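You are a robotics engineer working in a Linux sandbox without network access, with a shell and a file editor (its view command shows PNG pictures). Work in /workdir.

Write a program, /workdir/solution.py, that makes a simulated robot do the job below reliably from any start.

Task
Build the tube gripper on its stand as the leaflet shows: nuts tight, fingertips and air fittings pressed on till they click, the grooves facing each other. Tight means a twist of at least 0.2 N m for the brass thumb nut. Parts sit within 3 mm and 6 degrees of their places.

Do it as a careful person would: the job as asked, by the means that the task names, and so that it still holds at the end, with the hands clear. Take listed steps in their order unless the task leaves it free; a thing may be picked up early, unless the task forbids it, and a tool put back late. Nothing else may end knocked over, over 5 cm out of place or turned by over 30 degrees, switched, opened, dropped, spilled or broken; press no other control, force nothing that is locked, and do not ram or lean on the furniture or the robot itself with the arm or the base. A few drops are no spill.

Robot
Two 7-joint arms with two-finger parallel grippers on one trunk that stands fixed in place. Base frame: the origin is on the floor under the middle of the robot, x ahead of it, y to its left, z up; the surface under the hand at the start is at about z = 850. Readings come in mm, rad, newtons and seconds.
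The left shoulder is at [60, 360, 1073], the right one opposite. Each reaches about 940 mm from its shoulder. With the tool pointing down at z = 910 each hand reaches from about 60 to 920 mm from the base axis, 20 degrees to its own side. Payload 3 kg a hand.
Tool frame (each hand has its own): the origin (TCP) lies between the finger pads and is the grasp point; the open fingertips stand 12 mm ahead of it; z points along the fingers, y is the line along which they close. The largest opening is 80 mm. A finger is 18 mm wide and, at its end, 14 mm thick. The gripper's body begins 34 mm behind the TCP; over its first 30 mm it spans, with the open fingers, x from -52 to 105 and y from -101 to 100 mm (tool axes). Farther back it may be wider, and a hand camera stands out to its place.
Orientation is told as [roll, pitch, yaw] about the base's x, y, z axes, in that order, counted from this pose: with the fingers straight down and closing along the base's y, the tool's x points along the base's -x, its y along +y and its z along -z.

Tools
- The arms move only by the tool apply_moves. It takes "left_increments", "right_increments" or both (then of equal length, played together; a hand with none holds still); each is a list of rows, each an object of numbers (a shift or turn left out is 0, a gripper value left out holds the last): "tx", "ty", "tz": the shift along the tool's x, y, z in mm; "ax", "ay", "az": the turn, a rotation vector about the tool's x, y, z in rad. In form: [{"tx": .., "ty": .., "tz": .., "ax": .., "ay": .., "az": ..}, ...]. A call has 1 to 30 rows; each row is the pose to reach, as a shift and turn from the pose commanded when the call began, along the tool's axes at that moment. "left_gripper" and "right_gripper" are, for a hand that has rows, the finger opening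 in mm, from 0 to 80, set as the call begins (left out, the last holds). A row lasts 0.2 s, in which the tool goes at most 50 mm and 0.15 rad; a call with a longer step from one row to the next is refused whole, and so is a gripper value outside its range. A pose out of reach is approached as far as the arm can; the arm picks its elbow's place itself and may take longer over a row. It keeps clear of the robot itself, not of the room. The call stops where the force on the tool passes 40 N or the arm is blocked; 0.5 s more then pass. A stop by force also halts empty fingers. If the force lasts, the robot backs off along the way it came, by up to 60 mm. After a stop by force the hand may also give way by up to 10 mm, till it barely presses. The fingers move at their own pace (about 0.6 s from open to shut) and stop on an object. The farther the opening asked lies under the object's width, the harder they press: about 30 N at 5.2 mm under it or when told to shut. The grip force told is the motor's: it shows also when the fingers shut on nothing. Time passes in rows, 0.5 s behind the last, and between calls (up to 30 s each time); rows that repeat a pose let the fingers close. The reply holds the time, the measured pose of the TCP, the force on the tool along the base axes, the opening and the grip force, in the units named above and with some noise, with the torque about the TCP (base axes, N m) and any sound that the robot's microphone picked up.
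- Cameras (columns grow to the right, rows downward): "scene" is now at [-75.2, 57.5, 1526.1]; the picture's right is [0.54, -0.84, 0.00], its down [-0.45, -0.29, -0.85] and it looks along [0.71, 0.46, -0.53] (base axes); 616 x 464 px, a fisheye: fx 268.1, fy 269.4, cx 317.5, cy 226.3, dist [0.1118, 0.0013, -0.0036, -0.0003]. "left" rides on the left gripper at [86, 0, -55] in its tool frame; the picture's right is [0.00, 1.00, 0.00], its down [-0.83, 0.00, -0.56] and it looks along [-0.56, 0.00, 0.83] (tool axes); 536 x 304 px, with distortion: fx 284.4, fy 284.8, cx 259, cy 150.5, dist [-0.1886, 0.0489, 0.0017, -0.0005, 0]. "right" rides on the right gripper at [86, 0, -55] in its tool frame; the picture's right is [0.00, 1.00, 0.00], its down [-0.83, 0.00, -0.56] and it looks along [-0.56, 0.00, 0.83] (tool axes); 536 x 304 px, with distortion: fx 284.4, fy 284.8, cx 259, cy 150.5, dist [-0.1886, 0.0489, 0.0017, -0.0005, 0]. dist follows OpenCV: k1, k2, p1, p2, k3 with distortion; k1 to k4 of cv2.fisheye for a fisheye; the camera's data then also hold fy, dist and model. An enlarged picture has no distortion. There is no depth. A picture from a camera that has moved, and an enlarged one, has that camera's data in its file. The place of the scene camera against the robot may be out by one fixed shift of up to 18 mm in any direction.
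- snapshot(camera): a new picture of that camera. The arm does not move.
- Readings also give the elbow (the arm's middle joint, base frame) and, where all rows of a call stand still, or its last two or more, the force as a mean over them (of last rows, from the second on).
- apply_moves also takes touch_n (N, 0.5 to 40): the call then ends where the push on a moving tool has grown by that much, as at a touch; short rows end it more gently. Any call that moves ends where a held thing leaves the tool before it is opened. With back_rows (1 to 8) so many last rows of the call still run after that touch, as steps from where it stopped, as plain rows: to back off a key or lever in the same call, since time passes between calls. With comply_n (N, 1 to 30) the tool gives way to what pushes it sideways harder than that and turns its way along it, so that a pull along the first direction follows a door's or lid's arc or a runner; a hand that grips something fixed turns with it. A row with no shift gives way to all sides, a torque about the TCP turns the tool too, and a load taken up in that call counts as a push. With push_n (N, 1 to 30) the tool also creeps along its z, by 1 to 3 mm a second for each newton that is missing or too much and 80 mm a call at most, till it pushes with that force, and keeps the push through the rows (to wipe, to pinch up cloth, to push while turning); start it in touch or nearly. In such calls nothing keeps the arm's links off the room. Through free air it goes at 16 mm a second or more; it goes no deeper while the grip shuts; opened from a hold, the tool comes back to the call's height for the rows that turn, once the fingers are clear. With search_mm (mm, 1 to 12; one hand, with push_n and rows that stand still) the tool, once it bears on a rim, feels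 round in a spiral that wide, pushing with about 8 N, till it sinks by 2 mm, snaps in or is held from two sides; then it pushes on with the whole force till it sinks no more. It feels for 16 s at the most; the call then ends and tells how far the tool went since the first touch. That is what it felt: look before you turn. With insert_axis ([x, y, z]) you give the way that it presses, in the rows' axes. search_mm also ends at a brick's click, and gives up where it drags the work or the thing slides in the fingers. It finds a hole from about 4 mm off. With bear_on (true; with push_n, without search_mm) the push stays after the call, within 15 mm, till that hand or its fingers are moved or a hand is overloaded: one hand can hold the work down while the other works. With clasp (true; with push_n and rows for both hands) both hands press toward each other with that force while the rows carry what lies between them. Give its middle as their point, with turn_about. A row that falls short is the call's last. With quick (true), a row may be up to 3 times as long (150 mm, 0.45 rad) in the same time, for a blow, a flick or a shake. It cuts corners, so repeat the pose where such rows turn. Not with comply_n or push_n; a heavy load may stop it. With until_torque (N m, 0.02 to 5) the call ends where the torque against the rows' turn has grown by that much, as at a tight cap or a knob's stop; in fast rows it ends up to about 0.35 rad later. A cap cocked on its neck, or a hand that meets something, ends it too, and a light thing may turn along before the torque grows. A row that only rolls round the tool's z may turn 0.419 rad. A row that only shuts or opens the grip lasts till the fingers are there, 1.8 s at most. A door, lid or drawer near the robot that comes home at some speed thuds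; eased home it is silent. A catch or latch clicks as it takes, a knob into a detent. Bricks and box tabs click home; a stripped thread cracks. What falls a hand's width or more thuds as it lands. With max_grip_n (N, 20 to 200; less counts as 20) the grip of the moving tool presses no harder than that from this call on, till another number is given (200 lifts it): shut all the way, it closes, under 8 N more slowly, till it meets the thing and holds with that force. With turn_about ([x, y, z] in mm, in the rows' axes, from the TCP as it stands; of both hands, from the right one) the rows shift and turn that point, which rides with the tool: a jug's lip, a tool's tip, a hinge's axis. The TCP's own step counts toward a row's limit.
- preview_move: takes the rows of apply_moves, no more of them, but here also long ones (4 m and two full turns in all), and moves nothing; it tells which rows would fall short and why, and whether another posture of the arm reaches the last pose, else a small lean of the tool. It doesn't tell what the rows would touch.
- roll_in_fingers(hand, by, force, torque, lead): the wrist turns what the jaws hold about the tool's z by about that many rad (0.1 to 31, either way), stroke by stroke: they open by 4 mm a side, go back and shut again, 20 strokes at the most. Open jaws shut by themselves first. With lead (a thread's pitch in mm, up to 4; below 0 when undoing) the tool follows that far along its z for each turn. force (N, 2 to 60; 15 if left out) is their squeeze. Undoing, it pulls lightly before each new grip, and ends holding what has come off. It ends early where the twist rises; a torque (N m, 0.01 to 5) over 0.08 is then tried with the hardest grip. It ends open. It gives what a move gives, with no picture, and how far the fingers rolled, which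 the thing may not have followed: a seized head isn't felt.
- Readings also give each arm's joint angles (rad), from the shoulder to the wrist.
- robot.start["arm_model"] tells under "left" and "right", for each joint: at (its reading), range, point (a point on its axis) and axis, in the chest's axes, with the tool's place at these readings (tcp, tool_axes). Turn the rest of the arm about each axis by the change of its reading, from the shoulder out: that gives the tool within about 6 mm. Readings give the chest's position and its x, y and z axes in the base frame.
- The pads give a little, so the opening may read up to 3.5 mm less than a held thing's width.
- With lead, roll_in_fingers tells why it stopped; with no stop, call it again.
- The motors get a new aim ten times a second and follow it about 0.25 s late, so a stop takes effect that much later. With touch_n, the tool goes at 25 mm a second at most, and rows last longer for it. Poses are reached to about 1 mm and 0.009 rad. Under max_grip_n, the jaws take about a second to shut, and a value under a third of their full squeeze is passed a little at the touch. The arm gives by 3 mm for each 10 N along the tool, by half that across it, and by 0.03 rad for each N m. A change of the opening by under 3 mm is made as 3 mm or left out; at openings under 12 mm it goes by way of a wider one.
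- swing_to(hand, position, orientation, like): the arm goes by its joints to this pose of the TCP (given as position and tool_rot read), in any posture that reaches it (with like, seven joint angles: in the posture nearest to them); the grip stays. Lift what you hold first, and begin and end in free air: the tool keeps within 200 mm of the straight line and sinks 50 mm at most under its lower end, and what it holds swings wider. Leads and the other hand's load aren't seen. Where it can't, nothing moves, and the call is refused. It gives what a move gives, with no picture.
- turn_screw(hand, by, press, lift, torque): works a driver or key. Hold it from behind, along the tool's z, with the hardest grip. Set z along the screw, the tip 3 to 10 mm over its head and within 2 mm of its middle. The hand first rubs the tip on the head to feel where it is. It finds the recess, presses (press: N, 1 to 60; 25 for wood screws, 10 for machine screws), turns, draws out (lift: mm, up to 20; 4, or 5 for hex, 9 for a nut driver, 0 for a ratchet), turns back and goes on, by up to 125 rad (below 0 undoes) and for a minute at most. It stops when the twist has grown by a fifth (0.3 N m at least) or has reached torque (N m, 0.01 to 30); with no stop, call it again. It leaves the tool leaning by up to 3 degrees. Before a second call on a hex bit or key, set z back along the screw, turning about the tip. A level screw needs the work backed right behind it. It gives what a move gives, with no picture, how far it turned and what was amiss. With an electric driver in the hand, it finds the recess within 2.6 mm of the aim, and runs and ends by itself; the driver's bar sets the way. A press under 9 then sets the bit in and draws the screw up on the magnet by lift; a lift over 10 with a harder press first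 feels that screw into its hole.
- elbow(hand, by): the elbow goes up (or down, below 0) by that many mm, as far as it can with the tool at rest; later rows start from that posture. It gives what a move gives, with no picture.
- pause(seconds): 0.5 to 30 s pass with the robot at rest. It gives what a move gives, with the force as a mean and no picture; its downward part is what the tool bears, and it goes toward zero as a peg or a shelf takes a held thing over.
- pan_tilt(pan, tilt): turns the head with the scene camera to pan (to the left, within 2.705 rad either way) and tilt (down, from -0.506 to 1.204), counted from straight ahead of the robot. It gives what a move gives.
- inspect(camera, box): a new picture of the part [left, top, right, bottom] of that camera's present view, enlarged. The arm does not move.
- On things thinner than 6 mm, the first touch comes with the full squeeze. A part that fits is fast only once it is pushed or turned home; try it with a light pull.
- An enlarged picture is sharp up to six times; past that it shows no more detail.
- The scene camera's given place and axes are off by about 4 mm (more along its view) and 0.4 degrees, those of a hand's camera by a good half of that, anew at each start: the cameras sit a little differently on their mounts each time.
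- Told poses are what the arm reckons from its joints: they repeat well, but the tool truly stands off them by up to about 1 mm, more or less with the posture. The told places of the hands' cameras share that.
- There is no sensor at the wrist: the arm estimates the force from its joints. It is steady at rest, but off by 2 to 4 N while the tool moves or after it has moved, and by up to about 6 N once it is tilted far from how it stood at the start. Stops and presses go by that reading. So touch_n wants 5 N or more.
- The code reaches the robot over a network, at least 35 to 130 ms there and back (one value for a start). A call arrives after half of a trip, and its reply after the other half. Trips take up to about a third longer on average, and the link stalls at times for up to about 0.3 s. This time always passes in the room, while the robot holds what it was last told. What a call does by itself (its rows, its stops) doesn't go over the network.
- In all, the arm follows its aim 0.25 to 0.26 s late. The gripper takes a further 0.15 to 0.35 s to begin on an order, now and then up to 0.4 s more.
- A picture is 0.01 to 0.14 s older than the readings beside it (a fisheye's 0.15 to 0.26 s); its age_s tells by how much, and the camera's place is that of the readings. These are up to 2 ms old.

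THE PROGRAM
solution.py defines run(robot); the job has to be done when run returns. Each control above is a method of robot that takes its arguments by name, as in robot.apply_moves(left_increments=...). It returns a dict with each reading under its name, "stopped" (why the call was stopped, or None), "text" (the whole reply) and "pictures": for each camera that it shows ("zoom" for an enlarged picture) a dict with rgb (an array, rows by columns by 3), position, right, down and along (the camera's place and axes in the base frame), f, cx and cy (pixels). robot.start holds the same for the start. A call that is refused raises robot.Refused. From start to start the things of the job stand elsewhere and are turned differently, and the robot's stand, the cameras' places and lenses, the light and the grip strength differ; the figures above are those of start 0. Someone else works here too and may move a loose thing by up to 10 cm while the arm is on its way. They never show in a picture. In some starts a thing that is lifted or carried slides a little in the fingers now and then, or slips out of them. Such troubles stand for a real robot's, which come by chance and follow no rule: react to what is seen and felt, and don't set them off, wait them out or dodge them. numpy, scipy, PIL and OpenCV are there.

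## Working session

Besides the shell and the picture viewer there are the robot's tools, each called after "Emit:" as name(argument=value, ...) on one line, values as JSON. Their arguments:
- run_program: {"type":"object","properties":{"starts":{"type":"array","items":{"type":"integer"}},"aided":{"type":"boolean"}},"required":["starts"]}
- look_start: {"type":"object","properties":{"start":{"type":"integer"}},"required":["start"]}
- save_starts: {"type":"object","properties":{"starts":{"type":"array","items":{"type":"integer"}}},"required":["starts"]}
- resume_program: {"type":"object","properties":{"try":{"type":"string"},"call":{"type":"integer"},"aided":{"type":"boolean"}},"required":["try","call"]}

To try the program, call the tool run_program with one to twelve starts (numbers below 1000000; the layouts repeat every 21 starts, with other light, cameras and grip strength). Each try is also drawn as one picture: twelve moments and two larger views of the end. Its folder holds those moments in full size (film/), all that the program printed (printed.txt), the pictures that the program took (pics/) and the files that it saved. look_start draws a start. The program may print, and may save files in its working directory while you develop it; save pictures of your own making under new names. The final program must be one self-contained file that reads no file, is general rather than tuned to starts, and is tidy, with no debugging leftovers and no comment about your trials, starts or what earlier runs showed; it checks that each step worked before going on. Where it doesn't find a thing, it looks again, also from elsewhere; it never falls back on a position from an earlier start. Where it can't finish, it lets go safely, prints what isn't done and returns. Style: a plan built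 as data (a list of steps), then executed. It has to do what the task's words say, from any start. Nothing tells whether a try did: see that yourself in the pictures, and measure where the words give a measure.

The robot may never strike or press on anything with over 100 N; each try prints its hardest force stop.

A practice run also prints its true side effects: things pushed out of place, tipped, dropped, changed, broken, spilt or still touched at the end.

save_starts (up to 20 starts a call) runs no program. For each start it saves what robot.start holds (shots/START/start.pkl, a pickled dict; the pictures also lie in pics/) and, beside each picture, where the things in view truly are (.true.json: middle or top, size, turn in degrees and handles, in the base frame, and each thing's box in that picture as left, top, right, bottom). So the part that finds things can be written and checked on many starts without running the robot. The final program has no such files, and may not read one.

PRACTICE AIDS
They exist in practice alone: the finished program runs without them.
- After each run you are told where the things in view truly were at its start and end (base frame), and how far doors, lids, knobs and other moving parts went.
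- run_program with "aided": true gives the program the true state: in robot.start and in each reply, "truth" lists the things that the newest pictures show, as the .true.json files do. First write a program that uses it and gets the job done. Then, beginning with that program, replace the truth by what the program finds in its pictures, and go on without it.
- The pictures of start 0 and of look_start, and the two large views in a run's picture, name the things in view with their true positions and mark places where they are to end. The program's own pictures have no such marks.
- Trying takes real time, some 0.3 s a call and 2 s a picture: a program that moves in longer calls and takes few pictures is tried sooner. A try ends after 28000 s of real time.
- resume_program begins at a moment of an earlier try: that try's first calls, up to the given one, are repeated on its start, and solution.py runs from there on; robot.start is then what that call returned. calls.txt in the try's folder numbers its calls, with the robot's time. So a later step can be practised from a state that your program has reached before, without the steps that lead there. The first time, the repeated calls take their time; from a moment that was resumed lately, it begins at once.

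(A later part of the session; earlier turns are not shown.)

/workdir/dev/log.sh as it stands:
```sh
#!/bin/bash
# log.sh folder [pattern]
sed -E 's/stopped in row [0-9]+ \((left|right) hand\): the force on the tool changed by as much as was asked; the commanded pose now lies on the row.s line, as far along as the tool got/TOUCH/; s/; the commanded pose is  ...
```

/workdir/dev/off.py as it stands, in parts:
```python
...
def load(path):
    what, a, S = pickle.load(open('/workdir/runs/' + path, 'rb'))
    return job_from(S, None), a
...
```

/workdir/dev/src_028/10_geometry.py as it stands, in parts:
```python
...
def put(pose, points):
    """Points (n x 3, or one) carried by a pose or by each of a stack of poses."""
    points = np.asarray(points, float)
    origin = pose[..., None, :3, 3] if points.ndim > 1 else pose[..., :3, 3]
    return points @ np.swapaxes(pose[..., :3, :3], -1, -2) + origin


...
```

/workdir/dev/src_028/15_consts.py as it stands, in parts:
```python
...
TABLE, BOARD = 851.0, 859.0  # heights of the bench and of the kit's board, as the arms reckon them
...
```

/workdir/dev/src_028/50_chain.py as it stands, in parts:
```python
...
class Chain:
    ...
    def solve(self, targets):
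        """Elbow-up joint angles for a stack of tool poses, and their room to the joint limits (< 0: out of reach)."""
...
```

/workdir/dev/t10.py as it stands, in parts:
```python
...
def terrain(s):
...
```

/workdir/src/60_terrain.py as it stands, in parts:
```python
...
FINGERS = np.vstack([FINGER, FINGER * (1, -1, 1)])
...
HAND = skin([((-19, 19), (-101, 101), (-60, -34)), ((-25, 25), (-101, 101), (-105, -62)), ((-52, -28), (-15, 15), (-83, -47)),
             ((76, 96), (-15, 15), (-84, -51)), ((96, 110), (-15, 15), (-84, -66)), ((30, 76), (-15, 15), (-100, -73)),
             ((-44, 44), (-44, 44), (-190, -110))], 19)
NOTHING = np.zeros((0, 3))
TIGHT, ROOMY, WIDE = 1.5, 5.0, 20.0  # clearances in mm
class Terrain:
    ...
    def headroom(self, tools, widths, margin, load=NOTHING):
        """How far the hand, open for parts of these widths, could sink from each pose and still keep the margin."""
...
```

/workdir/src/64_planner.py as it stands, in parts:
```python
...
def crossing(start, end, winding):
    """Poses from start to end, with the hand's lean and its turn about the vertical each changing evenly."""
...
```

View /tmp/m.png

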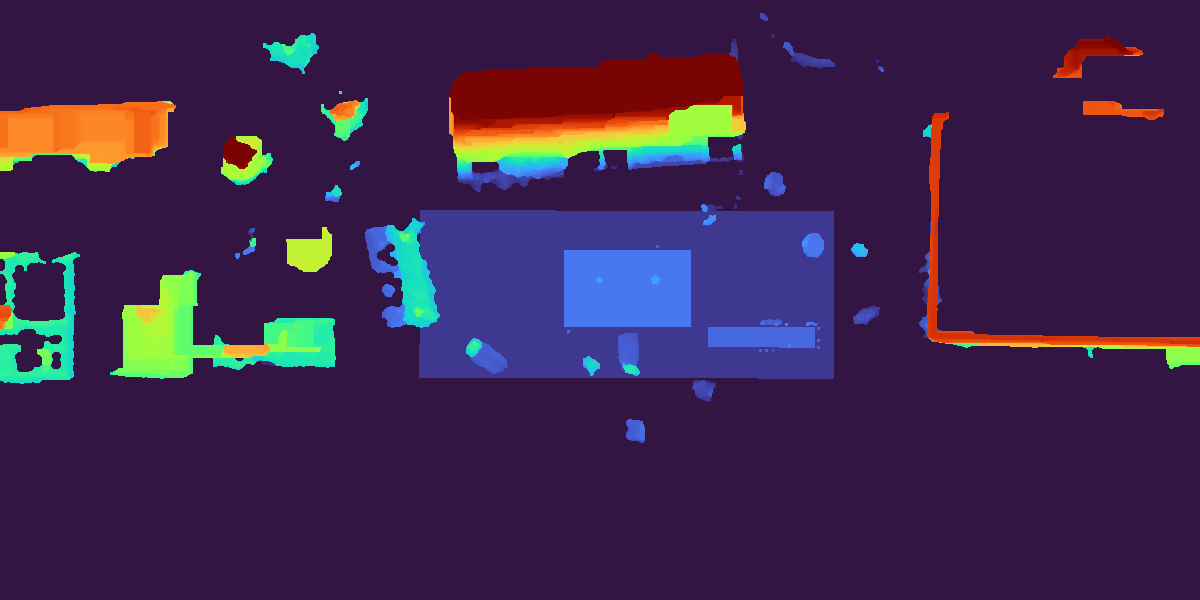

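```bash
cd /workdir/dev; cat > t35.py <<'E'
from off import *
job,a=load('031_start53/state/0147_blocked.pkl')
arm=job.arms[1]
poses=crossing(arm.pose,arm.home,0)
ang,room=arm.chain.solve(poses)
print(np.column_stack([poses[:,:3,3].round(),room,ang])[:8])
E
python t35.py; cd ..; W=200 dev/log.sh 031_start55 | awk '$1>=1040 && $1<=1375' | grep -v -E "likely|push|room|work" | cut -c1-190; W=200 dev/log.sh 031_start51 | awk '$1>=880 && $1<=940' | grep -v -E "likely|push|room|work" | cut -c1-190
```

```text
[[ 751.   -105.   1124.      0.02    0.36    0.84    0.03    0.64   -0.09    1.74   -0.67]
 [ 738.   -120.   1127.      0.31    0.33    0.67    0.05    0.93   -0.09    1.62   -0.63]
 [ 725.   -135.   1130.      0.47    0.31    0.57    0.05    1.09   -0.09    1.56   -0.6 ]
 [ 712.   -149.   1133.      0.6     0.29    0.49    0.06    1.22   -0.08    1.51   -0.57]
 [ 698.   -164.   1136.      0.71    0.27    0.41    0.06    1.33   -0.08    1.47   -0.54]
 [ 685.   -178.   1139.      0.8     0.25    0.34    0.06    1.42   -0.07    1.44   -0.52]
 [ 672.   -193.   1142.      0.89    0.23    0.28    0.06    1.51   -0.07    1.42   -0.49]
 [ 659.   -208.   1145.      0.97    0.22    0.22    0.06    1.59   -0.06    1.4    -0.47]]
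1044 1718s touch right TOUCH [0.43 0.23 -1.96] slant 11.46 heading 180.0 1.5
1051 1726s SOUND heard: snap 'snap'
1052 1727s ===== left air fitting
1064 1747s examine right air fitting 0.90 score 56 col 0.81 at [549. -269.9 857.3] up [1. -0.02 -0.01] low 850.3
1064 1747s move right final width 14 tcp in part [-8.8 0. 24.8] pick [51. -148.] put [-40. -16.] to [645. 92. 885.] up [0. 0. 1.] cpu 203 mem 216
1067 1764s HOP None [-1.56 0.28 35.68] [-0.01 0.01 0.01] [-1.3 0.75 1.39 2.8 0.26 -0.57 2.06] [0.13 0.11 0.02 2.53 2.4 0.45 0.43]
1067 1764s by way of home
1072 1778s swung right [-0.19 -0.58 -0.08 2.3 -0.04 1.42 -0.25]
1076 1789s pregrasp air fitting 0.84 score 44 col 0.79 at [549.2 -270.3 857.4] up [-1. 0. -0.01] low 850.3 d [0.22 -0.32 -0.73] [0. -0. -0.2] deg
1081 1796s descent None [0.42 -0.64 -0.57] gap 12.2 14
1081 1796s by way of home
1089 1812s in hand air fitting 0.86 score 43 col 0.66 at [645.5 92.5 917.8] up [-0.01 -0. 1. ] low 903.8 d [1.33 -0.46 -1.03] [0.1 0.2 -0. ] deg
1093 1818s lower None [0.94 -0.1 0.71] [-2.1, 2.1, 4.5]
1103 1838s touch right TOUCH [-0.05 -0.39 -1.79] slant 11.46 heading 180.0 0.1
1110 1846s SOUND heard: snap 'snap'
1111 1848s ===== right jaw sensor
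1122 1864s examine right jaw sensor 0.88 score 57 col 0.86 at [516.4 -120.8 871.4] up [-0. 0. 1.] low 849.9
1122 1864s move right final width 13.7 tcp in part [-6.2 0. 39.7] pick [-15. 75.] put [-15. 29.] to [644. 21. 880.] up [0. 0. 1.] cpu 210 mem 216
1125 1872s pregrasp jaw sensor 0.90 score 68 col 0.93 at [516.9 -120.7 872.1] up [-0. 0. 1.] low 850.6 d [0.52 0.09 -0.44] [-0.1 -0.1 0. ] deg
1130 1879s descent None [0.32 0.1 -0.33] gap 12.2 13.7
1132 1882s ASTRAY (array([565.35, -56.45, 934.19]),)
1142 1892s examine right jaw sensor 0.26 score -16 col 0.02 at [585.1 -57.8 883.1] up [0.47 -0.24 0.85] low 862.3 UNSURE
1160 1920s examine right jaw sensor 0.83 score 57 col 0.96 at [517.3 -91.5 857.9] up [1. -0. 0.03] low 851.0
1160 1920s move left final width 13.7 tcp in part [-8.8 0. 36.3] pick [48. -144.] put [-40. 14.] to [644. 21. 880.] up [0. 0. 1.] cpu 220 mem 222
1167 1940s pregrasp jaw sensor 0.83 score 55 col 0.86 at [517.8 -92. 857.3] up [-1. -0. 0.03] low 850.5 d [0.46 -0.45 -0.49] [0. -0. 0.] deg
1172 1947s descent None [-0.82 -0.08 0.64] gap 12.0 13.7
1174 1952s ASTRAY (array([598.46, 0.7 , 941.19]),)
1184 1964s examine left jaw sensor 0.78 score 43 col 0.86 at [608. -14.4 864.6] up [1. 0. 0.07] low 857.1
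1184 1964s NO MOVE
1191 1984s touch left TOUCH [-0.09 0.22 0.69] slant 11.46 heading 60.0 2.0
1192 1987s dragged [-28.65 11.87 0. ] None
1207 2013s examine right jaw sensor 0.84 score 59 col 0.96 at [600. -11.6 865.3] up [-1. -0. 0.04] low 858.5
1207 2013s NO MOVE
1213 2028s touch right TOUCH [0.99 -0.03 -2.01] slant 11.46 heading 45.0 0.5
1214 2031s dragged [-21.93 21.93 0. ] None
1220 2043s swung right [-0.19 -0.58 -0.08 2.3 -0.05 1.42 -0.25]
1231 2059s examine left jaw sensor 0.76 score 47 col 0.89 at [593.7 -10.3 865.3] up [0.99 0.15 0.04] low 858.5
1231 2059s NO MOVE
1238 2077s touch left None [1.58 -0.17 -3.27] slant 11.46 heading 60.0 6.4
1239 2079s ASTRAY (array([593.74, -10.28, 865.78]),)
1253 2103s examine right jaw sensor 0.81 score 54 col 0.96 at [593.2 -10.2 865.4] up [1. -0. 0.04] low 858.6
1253 2103s NO MOVE
1259 2119s touch right TOUCH [1.35 -0.96 -2.42] slant 11.46 heading 60.0 1.0
1260 2122s dragged [-28.65 11.87 0. ] None
1271 2134s examine right jaw sensor 0.82 score 56 at [584. -6.3 865.5] up [1. -0. 0.04] low 858.7
1271 2134s move left rest width 13.7 tcp in part [-9.7 0. 33.9] pick [33. -84.] put [35. -0.] to [438. 0. 858.] up [-1. -0. 0.] cpu 245 mem 237
1278 2155s pregrasp jaw sensor 0.84 score 58 col 0.79 at [584.5 -6.7 865.3] up [-1. -0. 0.04] low 858.5 d [0.45 -0.41 -0.5 ] [-0.1 -0. -0.1] deg
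1281 2160s descent None [0.01 -0.08 -0.02] gap 12.4 13.7
1285 2167s in hand jaw sensor 0.67 score 32 col 0.72 at [459.5 0.4 872.2] up [-1. -0.01 0. ] low 865.3 d [-0.19 0.11 -0.82] [0. -0.3 -0.9] deg
1302 2196s examine right jaw sensor 0.80 score 52 col 0.75 at [459.2 1.8 857.2] up [1. -0. 0.04] low 850.4
1302 2196s move left final width 13.7 tcp in part [9.8 0. 33. ] pick [-28. -179.] put [60. -151.] to [644. 21. 880.] up [-0. -0. 1.] cpu 249 mem 237
1307 2209s swung right [-0.2 -0.58 -0.08 2.3 -0.04 1.42 -0.26]
1311 2218s pregrasp jaw sensor 0.94 score 57 col 0.66 at [458.1 1.8 856.7] up [1. -0. 0.03] low 849.9 d [-1.11 -0.05 -1.09] [-0. 0.4 -0.2] deg
1316 2224s descent None [-0.51 0.12 -0.3 ] gap 12.6 13.7
1322 2234s in hand jaw sensor 0.85 score 35 col 0.85 at [643.1 21.6 934.7] up [-0. -0. 1.] low 913.1 d [-0.52 -0.44 0.11] [0.1 0. 0. ] deg
1326 2240s lower None [0.12 -0.38 0.42] [-2.1, 0.5, 4.8]
1329 2243s seat jaw sensor 0.98 score 29 col 0.93 at [643.5 22.1 899.6] up [0. 0. 1.] low 878.0 d [-0.14 0.07 0.22] [-0.2 -0. -0. ] deg
1329 2243s ===== left jaw sensor
1334 2257s swung left [-0.21 -0.58 -0.07 2.3 -0.04 1.42 -0.26]
1344 2271s examine right jaw sensor 0.88 score 57 col 0.79 at [637.2 -199.8 880.3] up [-0. -0. 1.] low 858.8
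1344 2271s move left final width 13.7 tcp in part [-6.2 0. 39.7] pick [-15. -54.] put [-15. -31.] to [646. 130. 878.] up [0. 0. 1.] cpu 255 mem 237
1349 2283s swung right [-0.2 -0.58 -0.07 2.3 -0.04 1.42 -0.25]
1353 2294s pregrasp jaw sensor 0.90 score 68 col 0.72 at [638.1 -200.6 879. ] up [-0. -0. 1.] low 857.5 d [0.98 -0.83 -1.49] [0.1 0. -0. ] deg
1358 2300s descent None [-0.37 0.57 -0.32] gap 12.6 13.7
1365 2312s in hand jaw sensor 0.92 score 70 col 0.66 at [646. 129.2 936.6] up [-0. -0.03 1. ] low 915.0 d [-0.33 0.1 0.36] [-1.1 0.9 -0. ] deg
1369 2319s lower None [0.17 0.5 0.16] [-3.5, -0.1, 4.7]
1372 2322s seat jaw sensor 0.93 score 42 at [646.1 129.5 900.9] up [0. 0.01 1. ] low 879.4 d [-0.05 -0.11 0.43] [-0.1 -0.3 -0. ] deg
 889 1360s examine right air fitting 0.87 score 53 col 0.84 at [527.7 -113.7 857.6] up [0.99 0.15 -0.01] low 850.6
 889 1360s NO MOVE
 895 1378s touch right TOUCH [1.22 0.35 -1.04] slant 0.0 heading 75.0 1.4
 896 1380s dragged [-25.55 10.58 0. ] None
 907 1393s examine right air fitting 0.87 score 53 col 0.81 at [511.7 -107.4 857.9] up [0.99 -0.15 -0.01] low 850.9
 907 1393s move right final width 14 tcp in part [-8.8 0. 24.8] pick [50. -112.] put [-40. 3.] to [635. 165. 884.] up [0. 0. 1.] cpu 208 mem 215
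 911 1410s pregrasp air fitting 0.86 score 53 col 0.79 at [511.6 -107. 857.1] up [-1. -0. -0.01] low 850.0 d [-0.1 0.47 -0.89] [-0. 0. -0.2] deg
 916 1416s descent None [-0.02 0.17 -0.45] gap 12.3 14
 916 1416s by way of home
 923 1429s in hand air fitting 0.84 score 46 col 0.59 at [635.4 167.4 919.5] up [0. -0. 1.] low 905.5 d [0.1 -0.28 0.06] [-0.6 0.3 0. ] deg
 927 1435s lower None [0.21 0.17 1.4 ] [0.6, -0.1, 4.6]
 937 1455s touch right TOUCH [0.59 -0.11 -1.69] slant 11.46 heading 180.0 0.6
```

```bash
cd /workdir/dev; cat > t35.py <<'E'
from off import *
job,a=load('031_start53/state/0147_blocked.pkl')
arm=job.arms[1]
for w in (0,1):
    poses=crossing(arm.pose,arm.home,w)
    ang,room=arm.chain.solve(poses)
    print(room, np.abs(np.diff(ang,axis=0)).max(1))
    lowest = put(poses, np.vstack([HAND, FINGERS, NOTHING]))[..., 2].min(1)
    room = np.minimum(job.terrain.headroom(poses, 80, WIDE), lowest - BOARD - 35)
    ramp = -30.0 * np.maximum(np.abs(np.arange(-12, 13)) - 1, 0)
    needed = ndimage.grey_dilation(poses[:, 2, 3] - np.minimum(room, 0), structure=ramp, mode="nearest")
    print(needed-poses[:,2,3])
E
python t35.py
```

```text
[0.02 0.31 0.47 0.6  0.71 0.8  0.89 0.97 1.04 1.1  1.16 1.2  1.14 1.09 1.05 1.   0.96 0.93 0.89 0.86 0.83 0.81 0.79 0.77 0.75 0.74] [0.28 0.16 0.13 0.11 0.1  0.09 0.08 0.07 0.07 0.06 0.06 0.05 0.05 0.05 0.05 0.05 0.04 0.04 0.04 0.04 0.04 0.04 0.03 0.03 0.03]
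[3.06 3.06 3.06 3.06 3.06 3.06 3.06 3.06 3.06 3.06 3.06 3.06 3.06 3.06 3.06 3.06 3.06 3.06 3.06 3.06 3.06 3.06 3.06 3.06 3.06 0.  ]
[ 0.02  0.21  0.33  0.43  0.51  0.58  0.64  0.7   0.76  0.81  0.86  0.91  0.95  0.99  1.03  1.07  0.94  0.81  0.67  0.54  0.41  0.28  0.14  0.01 -0.13 -0.26 -0.16 -0.03  0.11  0.24  0.38  0.52  0.66
  0.79  0.85  0.84  0.82  0.81  0.8   0.78  0.77  0.76  0.75  0.75  0.74] [0.19 0.12 0.12 0.12 0.13 0.13 0.13 0.13 0.13 0.13 0.13 0.13 0.13 0.13 0.13 0.13 0.13 0.13 0.13 0.13 0.13 0.13 0.13 0.13 0.13 6.15 0.14 0.14 0.14 0.14 0.14 0.14 0.14 0.14 0.14 0.14 0.14 0.14 0.14
 0.14 0.14 0.14 0.14 0.14]
[1.74 1.74 1.74 1.74 1.74 1.74 1.74 1.74 1.74 1.74 1.74 1.74 1.74 1.74 1.74 1.74 1.74 1.74 1.74 1.74 1.74 1.74 1.74 1.74 1.74 1.74 1.74 1.74 1.74 1.74 1.74 1.74 1.74 1.74 1.74 1.74 1.74 1.74 1.74
 1.74 1.74 1.74 1.74 1.74 0.  ]
```

```bash
cd /workdir; ls; wc -l src/*.py; ls runs | tail -15; cat dev/t35.py
```

```text
build.py
dev
pics
runs
shots
solution.py
src
start0
   18 src/00_head.py
   74 src/10_geometry.py
   10 src/15_consts.py
   69 src/20_view.py
   46 src/25_stereo.py
  107 src/30_shape.py
  104 src/32_models.py
  133 src/40_fit.py
   61 src/50_chain.py
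  124 src/55_arm.py
  124 src/60_terrain.py
  121 src/62_kinds.py
  149 src/64_planner.py
  265 src/70_scout.py
  426 src/80_job.py
 1831 total
029_start43
029_start48
029_start49
029_start60
030_start49
031_start44
031_start45
031_start46
031_start47
031_start50
031_start51
031_start52
031_start53
031_start54
031_start55
from off import *
job,a=load('031_start53/state/0147_blocked.pkl')
arm=job.arms[1]
for w in (0,1):
    poses=crossing(arm.pose,arm.home,w)
    ang,room=arm.chain.solve(poses)
    print(room, np.abs(np.diff(ang,axis=0)).max(1))
    lowest = put(poses, np.vstack([HAND, FINGERS, NOTHING]))[..., 2].min(1)
    room = np.minimum(job.terrain.headroom(poses, 80, WIDE), lowest - BOARD - 35)
    ramp = -30.0 * np.maximum(np.abs(np.arange(-12, 13)) - 1, 0)
    needed = ndimage.grey_dilation(poses[:, 2, 3] - np.minimum(room, 0), structure=ramp, mode="nearest")
    print(needed-poses[:,2,3])
```

```bash
cd /workdir; cat src/64_planner.py
```

```text
# ---------------------------------------------------------------- choosing hands, grasps and ways

STEEPEST = 1.0  # the most that a hand ever leans, rad
REGRASP = 4.0  # the drawback of putting a part down on the way


@dataclass
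class Move:
    """An arm takes the part at source with that grasp and width, and brings it to target: its place if final, else a rest."""
    arm: Arm
    source: np.ndarray
    grasp: np.ndarray
    width: float
    target: np.ndarray
    final: bool


def strain(arm, tools, terrain):
    """How awkward each of these poses is for the arm: more so if it is like one that failed, and infinitely if it cannot be reached."""
    keys = np.round(np.hstack([tools[:, :3, 3] / 12, tools[:, :3, 1:3].reshape(-1, 6) * 14]))
    _, distinct, same = np.unique(keys, axis=0, return_index=True, return_inverse=True)
    angles, room = arm.chain.solve(tools[distinct])
    room = np.minimum(room, (np.minimum(angles - arm.chain.low, arm.chain.high - angles)[:, [3, 5, 6]] - (0.08, 0.35, 0.15)).min(1))
    possible = (room > 0.05) & (terrain.above(arm.chain.wrist(angles), 45) > 62)
    doubt = sum(2 * np.exp(-np.square((tools - miss)[:, :3] / (0.5, 0.5, 0.5, 80)).sum((1, 2))) for miss in arm.misses)
    twist = 2 * np.maximum(np.abs(angles[:, 4]) - 1.2, 0) + 0.1 * np.abs(angles[:, 6])
    return np.where(possible, 5 * np.maximum(0.35 - room, 0) + twist, np.inf)[same] + doubt


def hand_costs(arms, terrain, kind, poses, lean, skew):
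    """The drawback of each arm holding the part at each pose with each grasp; lean and skew limit the slope of the hand and its jaws."""
    grasps, widths, _ = kind.grasps
    slant = np.arccos(np.clip(-poses[:, 2, :3] @ grasps[:, :3, 2].T, -1, 1))
    slope = np.abs(poses[:, 2, :3] @ grasps[:, :3, 1].T)
    pose, grasp = np.nonzero((slant < lean) & (slope < skew))
    free = terrain.headroom(poses[pose] @ grasps[grasp], widths[grasp], TIGHT) > 0
    pose, grasp = pose[free], grasp[free]
    tools = poses[pose] @ grasps[grasp]
    cramped = np.clip(-terrain.headroom(tools, widths[grasp], ROOMY) / 4, 0, 1.5)
    costs = np.full((len(arms),) + slant.shape, np.inf, np.float32)
    for cost, arm in zip(costs, arms):
        if len(tools):
            cost[pose, grasp] = strain(arm, tools, terrain) + cramped + slant[pose, grasp] ** 2 + 3 * slope[pose, grasp]
    return costs


def take_costs(arms, terrain, kind, pose):
    return hand_costs(arms, terrain, kind, kind.alike(pose), STEEPEST, 0.72)


def seat_costs(arms, terrain, kind, place):
    return hand_costs(arms, terrain, kind, moved(kind.alike(place), kind.proud * Z_AXIS), kind.lean, 0.05)


def rests_at(kind, spot):
    """The part's ways to rest on the spot: for each, the poses that look like it and the poses from which it settles into it."""
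    for up in kind.rests:
        upright = kind.round and abs(up[2]) > 0.5
        tilts = frame(turn=[side * kind.tilt * axis for axis in np.eye(3) for side in (-1, 1) if abs(axis @ up) < 0.5])[:4 * (kind.tilt > 0)]
        for turn in round_the_clock(1 if upright else 8) @ with_up(up):
            turns = kind.alike(turn)[::2 if upright else 12]
            yield kind.resting(turns, spot), kind.resting((turns[:, None] @ tilts).reshape(-1, 4, 4), spot)


def choose_move(arms, terrain, kind, pose, place, spots, early):
    """The first move of the easiest way to bring the part to its place, by way of rests on one of the spots if need be, or if it is early."""
    sources, places = kind.alike(pose), kind.alike(place)
    takes = take_costs(arms, terrain, kind, pose)
    seats = seat_costs(arms, terrain, kind, place)
    own, direct = kind.grasps[2], seats + (np.inf if early else 0)
    targets, onward = places, direct
    while (takes.min(1) + onward.min(1) + own).min() > (REGRASP + 2 if targets is places else 100):
        spot = next(spots, None)
        if spot is None or np.isinf(takes.min()):
            return None
        rests = list(rests_at(kind, spot))
        targets = np.concatenate([places] + [poses for rest in rests for poses in rest])
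        state = np.concatenate([np.full(len(poses), index) for index, rest in enumerate(rests) for poses in rest])
        tilted = np.concatenate([np.full(len(poses), index == 1) for rest in rests for index, poses in enumerate(rest)])
        costs = hand_costs(arms, terrain, kind, targets[len(places):], STEEPEST, 0.05)
        onward = direct
        for _ in range(4):
            value = np.full(len(rests), np.inf)
            np.minimum.at(value, state[~tilted], (costs[:, ~tilted] + (np.minimum(onward.min(1), seats.min(1)) + own)[:, None]).min((0, 2)))
            onward = np.concatenate([direct, costs + np.float32(value[state] + REGRASP + 0.3 * tilted)[:, None]], 1)
    total = takes.min(1) + onward.min(1) + own
    arm, grasp = np.unravel_index(total.argmin(), total.shape)
    target = onward[arm, :, grasp].argmin()
    return Move(arms[arm], sources[takes[arm, :, grasp].argmin()], kind.grasps[0][grasp], kind.grasps[1][grasp], targets[target], target < len(places))


def crossing(start, end, winding):
    """Poses from start to end, with the hand's lean and its turn about the vertical each changing evenly."""
    level = [tipped_to(pose, Z_AXIS, -Z_AXIS) for pose in (start, end)]
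    leans = [turn_of(pose @ inv(flat)) for pose, flat in zip((start, end), level)]
    turn = turn_of(level[1] @ inv(level[0]))[2]
    turn -= winding * 2 * np.pi * np.sign(turn)
    count = int(max(norm(end[:3, 3] - start[:3, 3]) / 20, np.hypot(turn, norm(leans[1] - leans[0])) / 0.12)) + 2
    poses = frame(turn=np.linspace(*leans, count)) @ spin(Z_AXIS, np.linspace(0, turn, count)) @ level[0]
    poses[:, :3, 3] = np.linspace(start[:3, 3], end[:3, 3], count)
    return poses


def find_route(arm, terrain, start, end, load):
    """The poses by which the hand gets from above start to above end, clear of all things; None if the arm cannot follow them."""
    ramp = -30.0 * np.maximum(np.abs(np.arange(-12, 13)) - 1, 0)
    stretched = arm.chain.solve(start[None])[1][0] < 0
    for margin, winding in product((WIDE, ROOMY), (0, 1)):
        poses = crossing(start, end, winding)
        lowest = put(poses, np.vstack([HAND, FINGERS, load]))[..., 2].min(1)
        room = np.minimum(terrain.headroom(poses, arm.gap if len(load) else 80, margin, load), lowest - BOARD - 35)
        room = np.minimum(room, terrain.above(arm.chain.wrist(arm.chain.solve(poses)[0]), 45) - 70)
        needed = ndimage.grey_dilation(poses[:, 2, 3] - np.minimum(room, 0), structure=ramp, mode="nearest")
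        poses[:, 2, 3] = np.minimum(np.maximum.accumulate(needed), np.maximum.accumulate(needed[::-1])[::-1])
        angles, room = arm.chain.solve(poses)
        excused = stretched & (norm(poses[:, :3, 3] - start[:3, 3], axis=1) < 80)
        if (excused | (room >= 0)).all() and np.abs(np.diff(angles, axis=0)).max() < 0.6:
            return poses


def leaning(pitches):
    """Turns of the hand all round the clock at each of these pitches, and the pitch of each."""
    turns = round_the_clock(24) @ spin(Y_AXIS, np.array(pitches))[:, None] @ from_reading((0, 0, 0), (0, 0, 0))
    return turns.reshape(-1, 4, 4), np.repeat(pitches, 24)


def choose_touch(arms, terrain, spot, axis, way):
    """The arm and the pose of its hand that put the fingertips on the spot, astride the axis, and can go on along the way; None if none can."""
    tools, pitches = leaning((0, 0.2, -0.2, 0.35, -0.35, 0.5, -0.5))
    tools[:, :3, 3] = spot - 12 * tools[:, :3, 2] + 9 * np.sign(tools[:, 2:3, 0].round(2)) * tools[:, :3, 0]
    tight, roomy = (np.minimum(*(terrain.headroom(poses, 0, margin) for poses in (tools, moved(tools, way)))) for margin in (0, ROOMY))
    own = np.where(tight > 0, np.clip(-roomy / 4, 0, 1.5), np.inf) + 2 * np.abs(pitches) + 4 * np.abs(tools[:, :3, 1] @ axis)
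    costs = np.array([own + strain(arm, tools, terrain) + norm(arm.pose - tools, axis=(1, 2)) / 300 for arm in arms])
    arm, tool = np.unravel_index(costs.argmin(), costs.shape)
    if np.isfinite(costs.min()):
        return arms[arm], tools[tool]


def viewpoints(arm, terrain, spot, radius, distance, margin):
    """Two poses from which the arm's camera sees the spot from well apart; None if it has no such poses."""
    tools, pitches = leaning((0.3, 0.1, -0.1, -0.35))
    along = (tools @ CAMERA)[:, :3, 2]
    tools[:, :3, 3] = spot - distance * along - (tools @ CAMERA)[:, :3, 3]
    rays = spot - np.arange(1.2 * radius, distance, 4)[:, None] * along[:, None]
    cost = strain(arm, tools, terrain) + np.where(terrain.headroom(tools, 80, margin) > 0, 0, np.inf)
    cost += 3 * (terrain.above(rays, ROOMY) < 0) + np.abs(pitches - 0.1)
    pairs = cost + 1.5 * cost[:, None] + 6 * np.maximum(0.9 - np.arccos(np.clip(along @ along.T, -1, 1)), 0)
    if pairs.min() < 14:
        return tools[list(np.unravel_index(pairs.argmin(), pairs.shape))]
```

```bash
cd /workdir; cat src/70_scout.py
```

```text
# ---------------------------------------------------------------- getting about and looking

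class Stuck(Exception):
    """The job cannot go on."""


class Blocked(Stuck):
    """An arm did not get where it was sent."""


class Astray(Exception):
    """The part is not where it should be; the argument is where it was last."""


def on_board(pose):
    """The pose set level on the board."""
    return frame((*pose[:2, 3], BOARD), heading(pose[:2, 0]) * Z_AXIS)


def check_hold(arm):
    if not arm.holding:
        raise Astray(arm.pose[:3, 3])


class Workplace:
    """The two arms and what they know of the bench; built is the stand with all that is on it, and work is its pose."""

    def __init__(self, robot):
        self.robot, self.terrain = robot, Terrain()
        self.arms = [Arm(robot, "left"), Arm(robot, "right")]
        self.board, self.work, self.built = None, None, STAND.shape
        self.scans, self.surveys, self.work_lost = [], 0, True

    @property
    def front(self):
        """The part of the bench between the robot and the board, where both arms reach well."""
        return put(self.board, (-205, 0, 0)) * (1, 0, 1)

    def free_spots(self, kind):
        return islice(self.terrain.free_spots(self.front, kind.shape.radius), 3)

    def park(self, arm):
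        if not arm.at(arm.home, 30):
            self.cross(arm, arm.home)

    def travel(self, arm, target, load=NOTHING, jaws=None):
        """Bring the hand, with the load's points in it, down on the target, while the other arm keeps out of the way."""
        for other in self.arms:
            if other is not arm:
                self.park(other)
        self.cross(arm, target, load, jaws)

    def cross(self, arm, target, load=NOTHING, jaws=None):
        """Go to the target directly or, failing that, by way of the arm's home or, with a load, of the front of the bench."""
        detour = from_reading(self.front + 100 * Z_AXIS, (0, 0, 0)) if len(load) else arm.home
        for stations in ([target], [detour, target]):
            if all(self.hop(arm, station, load, jaws) for station in stations):
                return
            say('by way of home')  # dev
        arm.misses += [target] * 3
        raise Blocked("found no clear way for the arm")

    def hop(self, arm, target, load, jaws):
        """Go up, across and down to the target; tells whether the hand got there."""
        arm.unlock()
        route = find_route(arm, self.terrain, arm.pose, target, load)
        if route is None:
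            return False
        for leg, options in ((route[:1], {}), (route[1:], {}), (target[None], {"touch_n": 15})):
            stopped = None if len(leg) == 1 and arm.at(leg[0], 3) else arm.follow(leg, 25, jaws=jaws, **options)
            if len(load):
                check_hold(arm)
            wrist = arm.chain.wrist(arm.joints[None])[0] + (target - arm.pose)[:3, 3]
            if stopped or not arm.at(leg[-1], 8) or (len(leg) > 1 and self.terrain.above(wrist, 45) < 75):
                say('HOP', stopped, (arm.pose - leg[-1])[:3, 3], turn_of(inv(arm.pose) @ leg[-1]), arm.joints, arm.chain.solve(leg[-1:])[0][0])  # dev
                return False
        if jaws is not None and abs(arm.gap - jaws) > 2:
            arm.jaws(jaws)
        if target is arm.home:
            arm.swing(arm.home)
        return True

    def map_ground(self, built=None):
        """Make the terrain's ground of the board and the work, as it is built by now unless told otherwise."""
        self.terrain.build([thing for thing in ((BOARD_SHAPE, self.board), (built or self.built, self.work)) if thing[1] is not None])

    def look(self, arm, point, radius):
        """A picture of a loose part, which the work may hide in places."""
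        view = arm.look(point, radius)
        if self.work is not None:
            view.blinds += self.built.solids_at(self.work)
        return view

    def scan(self, arm, targets, base, lowest=0):
        """Map what is round each target (point, radius) from the hand's pose and two more, base mm off; gives each target's views."""
        post = arm.pose
        shots = [[arm.look(*target) for target in targets]]
        for way in (CAMERA[:3, 0], 0.8 * CAMERA[:3, 1]):
            shift = base * post[:3, :3] @ way
            within_reach = arm.chain.solve(moved(post, shift)[None])[1][0] >= 0
            arm.follow([moved(post, shift if within_reach else shift * (-1, -1, 0))])
            shots.append([arm.look(*target) for target in targets])
        for views in zip(*shots):
            height = views[0].eye[2] - TABLE
            points, colours = cloud_of(views, 0.45 * height, 3 * height)
            self.terrain.add(points[points[:, 2] > lowest], colours[points[:, 2] > lowest])
        return list(zip(*shots))

    def rescan(self, arm, spot, radius, base):
        """Replace what is known of the low things round the spot."""
        old = len(self.terrain.points)
        views = self.scan(arm, [(spot, radius)], base)[0]
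        points = self.terrain.points
        stale = (np.arange(len(points)) < old) & (points[:, 2] < TABLE + 80) & (norm(points[:, :2] - spot[:2], axis=1) < 1.5 * radius)
        stale[stale] = np.all([view.shows(points[stale]) for view in views], 0)
        self.terrain.forget(stale)
        self.scans.append(views)

    def prepare(self):
        for arm in self.arms:
            arm.swing(arm.home)
        for arm in self.arms:
            for turn in (0.5, -0.5, 0):
                if arm.calibrate():
                    break
                arm.follow([arm.home @ spin(Z_AXIS, turn)])
        self.board = self.spot_board()
        self.survey()
        self.find_work()

    def spot_board(self):
        """The kit's board, roughly, as the head's camera sees it."""
        for pan in (0.15, -0.15, 0.45):
            self.robot.pan_tilt(pan=pan, tilt=0.66)
            view = View(self.robot.inspect(camera="scene", box=[188, 126, 448, 326])["pictures"]["zoom"])
            grey = np.median(view.image, axis=(0, 1))
            green = ndimage.binary_opening(coloured(view.image * grey.mean() / grey, "green"), iterations=2)
            labels = ndimage.label(ndimage.binary_dilation(green, iterations=14))[0] * green
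            if green.any():
                patch = np.argwhere(labels == np.bincount(labels[green]).argmax())[:, ::-1]
                corners = cv2.boxPoints(cv2.minAreaRect(np.float32(view.on_level(patch, BOARD)[:, :2])))
                short, long = sorted(np.diff(corners[:3], axis=0), key=norm)
                say('board', corners.mean(0), norm(short), norm(long))  # dev
                if abs(norm(short) - 250) < 50 and abs(norm(long) - 620) < 60:
                    across = long * np.sign(long[1])
                    return frame((*corners.mean(0), BOARD), (heading(across) - np.pi / 2) * Z_AXIS)
        raise Stuck("did not find the kit's board")

    def survey(self):
        """Map the whole bench round the board, each time from somewhat other places."""
        self.terrain.forget(np.ones(len(self.terrain.points), bool))
        views, aside = [], (0, 70, -70)[self.surveys % 3]
        self.surveys += 1
        for y, x, slant in ((520, -350, -0.3), (170, -350, -0.3), (110, -200, 0.1), (320, -200, 0.1),
                            (-520, -350, -0.3), (-170, -350, -0.3), (-110, -200, 0.1), (-320, -200, 0.1)):
            arm, post = self.arms[int(y < 0)], from_reading((0, 0, 0), (0, slant, 0))
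            post[:3, 3] = put(self.board, (x, y + aside, 345)) - put(post, CAMERA[:3, 3])
            while strain(arm, post[None], self.terrain)[0] > 1 and post[0, 3] > 350:
                post[:3, 3] += 20 * unit(arm.home[:3, 3] - post[:3, 3])
            with suppress(Blocked):
                self.travel(arm, post, jaws=80)
                if slant < 0:
                    self.scan(arm, [(put(self.board, (0, y, 0)), 500)], 60, TABLE + 45)
                else:
                    targets = [(put(self.board, (x, y, 0)), radius) for x, radius in ((-130, 115), (90, 150))]
                    views += [some[0] for some in self.scan(arm, targets, 60)]
        if not views:
            raise Stuck("could not look over the bench")
        self.scans = [views]
        self.board = refine(BOARD_SHAPE, self.board, views, (20, 20, 0.01, 1e-4, 1e-4, 0.1), (25, 18, 12, 8, 5, 3, 2, 1.5)).pose
        self.map_ground()
        say('survey', self.board[:3, 3], np.degrees(heading(self.board[:3, 0])), len(self.terrain.points))  # dev
        keep('terrain', self)  # dev

    def points_on(self, shape, pose, within):
        """Which of the seen points lie on the shape at that pose."""
        near = norm(self.terrain.points - put(pose, shape.middle), axis=1) < shape.radius + within
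        near[near] = depth_in(put(inv(pose), self.terrain.points[near]), shape.solids) > -within
        return near

    def likely_spots(self, kind):
        """Where the latest pictures seem to show a part of that kind, with the merit of each."""
        ranked, radius, points, loose = [], kind.shape.radius, self.terrain.points, self.terrain.loose()
        for spot in self.terrain.candidates(kind, (np.abs(put(inv(self.board), points)[:, :2]) < (360, 540)).all(1)):
            ring = spot + 0.6 * radius * circle(4)
            scans = [[view for view in views if view.shows(ring).sum() > 2] for views in self.scans]
            if any(scans):
                views = [views for views in scans if views][-1][:3]
                fit = kind.recognise(views, spot, 0.7 * radius + 3, self.terrain.levels(spot, radius)[:1], False)
                middle = put(fit.pose, kind.shape.middle)
                about = loose & (norm(points[:, :2] - middle[:2], axis=1) < 1.3 * radius)
                alone = (self.points_on(kind.shape, fit.pose, 6)[about].sum() + 1) / (about.sum() + 1)
                ranked.append((fit.share * fit.hue * (0.4 + 0.6 * alone), middle if fit.share * fit.hue > 0.45 else spot))
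        say('likely', kind.name, [(round(float(m), 2), p[:2].round().tolist()) for m, p in sorted(ranked, key=lambda e: -e[0])[:4]])  # dev
        return ranked

    def approach(self, spot, radius, distance, margin):
        """Bring the nearest arm that can see the spot to its first viewpoint; gives that arm and its second viewpoint, or None."""
        for farther, arm in product((1, 1.25, 1.5), sorted(self.arms, key=lambda arm: norm(arm.chain.shoulder - spot))):
            posts = viewpoints(arm, self.terrain, spot, radius, farther * distance, margin)
            if posts is not None:
                self.travel(arm, posts[0], jaws=80)
                return arm, posts[1]
        say('no viewpoints', spot)  # dev
        return None, None

    def remap(self, spot):
        """Map the surroundings of the spot anew."""
        arm = self.approach(spot, 25, 340, 45)[0]
        if arm is not None:
            self.rescan(arm, spot, 150, 45)

    def examine(self, kind, spot):
        """Look closely at the spot from two sides and map it anew; the pose of the part of that kind there, or None."""
        shape, span = kind.shape, 0.3 * kind.shape.radius + 10
        arm, other_side = self.approach(spot, shape.radius, 175 + 1.3 * shape.radius, WIDE)
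        if arm is None:
            return None
        views = [self.look(arm, spot, shape.radius + span)]
        self.rescan(arm, spot, shape.radius + 60, 25)
        self.travel(arm, other_side)
        views.append(self.look(arm, spot, shape.radius + span))
        floors = self.terrain.levels(spot, shape.radius)
        fit = kind.recognise(views, spot, span, floors, True)
        show('examine ' + arm.side, kind, fit, views)  # dev
        built_in = self.work is not None and depth_in(put(inv(self.work) @ fit.pose, shape.middle), self.built.solids) > -3
        if fit.share * fit.hue < 0.55 or fit.score < 1.2 * shape.radius or built_in:
            arm.misses.append(other_side)
            return None
        self.terrain.forget(self.points_on(shape, fit.pose, max(6, shape.radius / 7)))
        drop = min(floors - put(fit.pose, shape.corners)[:, 2].min(), key=abs)
        return moved(fit.pose, drop * (abs(drop) < 3.5) * Z_AXIS)

    def sightings(self, kind, hint):
        """Poses of loose parts of that kind: sought at the hint, then wherever pictures suggest one, then after a new survey."""
        def promise(merit, spot):
            return merit * (1.5 if hint is not None and norm(spot - hint) < 150 else 1) - 0.5 * sum(norm(spot - other) < 15 for other in tried)

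        tried = []
        for attempt, least in enumerate((0.1, 0.0, -0.5)):
            if attempt:
                self.survey()
            for _ in range(5):
                options = [(1, hint)] if hint is not None and not tried else self.likely_spots(kind)
                merit, spot = max(options, key=lambda option: promise(*option), default=(-1, None))
                if spot is None or promise(merit, spot) < least:
                    break
                tried.append(spot)
                pose = self.examine(kind, spot)
                if pose is not None:
                    yield pose
                elif merit > 0.5:
                    self.remap(spot)
        raise Stuck(f"found no {kind.name} that a hand could take")

    def find_work(self):
        """Find the stand, with all that is on it; till then, what was known of it counts as seen points."""
        hint = put(self.board if self.work is None else self.work, self.built.middle * (0, 0, 1))
        if self.work is not None:
            points = put(self.work, self.built.points)
            self.terrain.add(points, np.full_like(points, 255))
        self.work = None
        self.map_ground()
        self.work, self.work_lost = on_board(next(self.sightings(replace(STAND, shape=self.built), hint))), False
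        self.map_ground()
```

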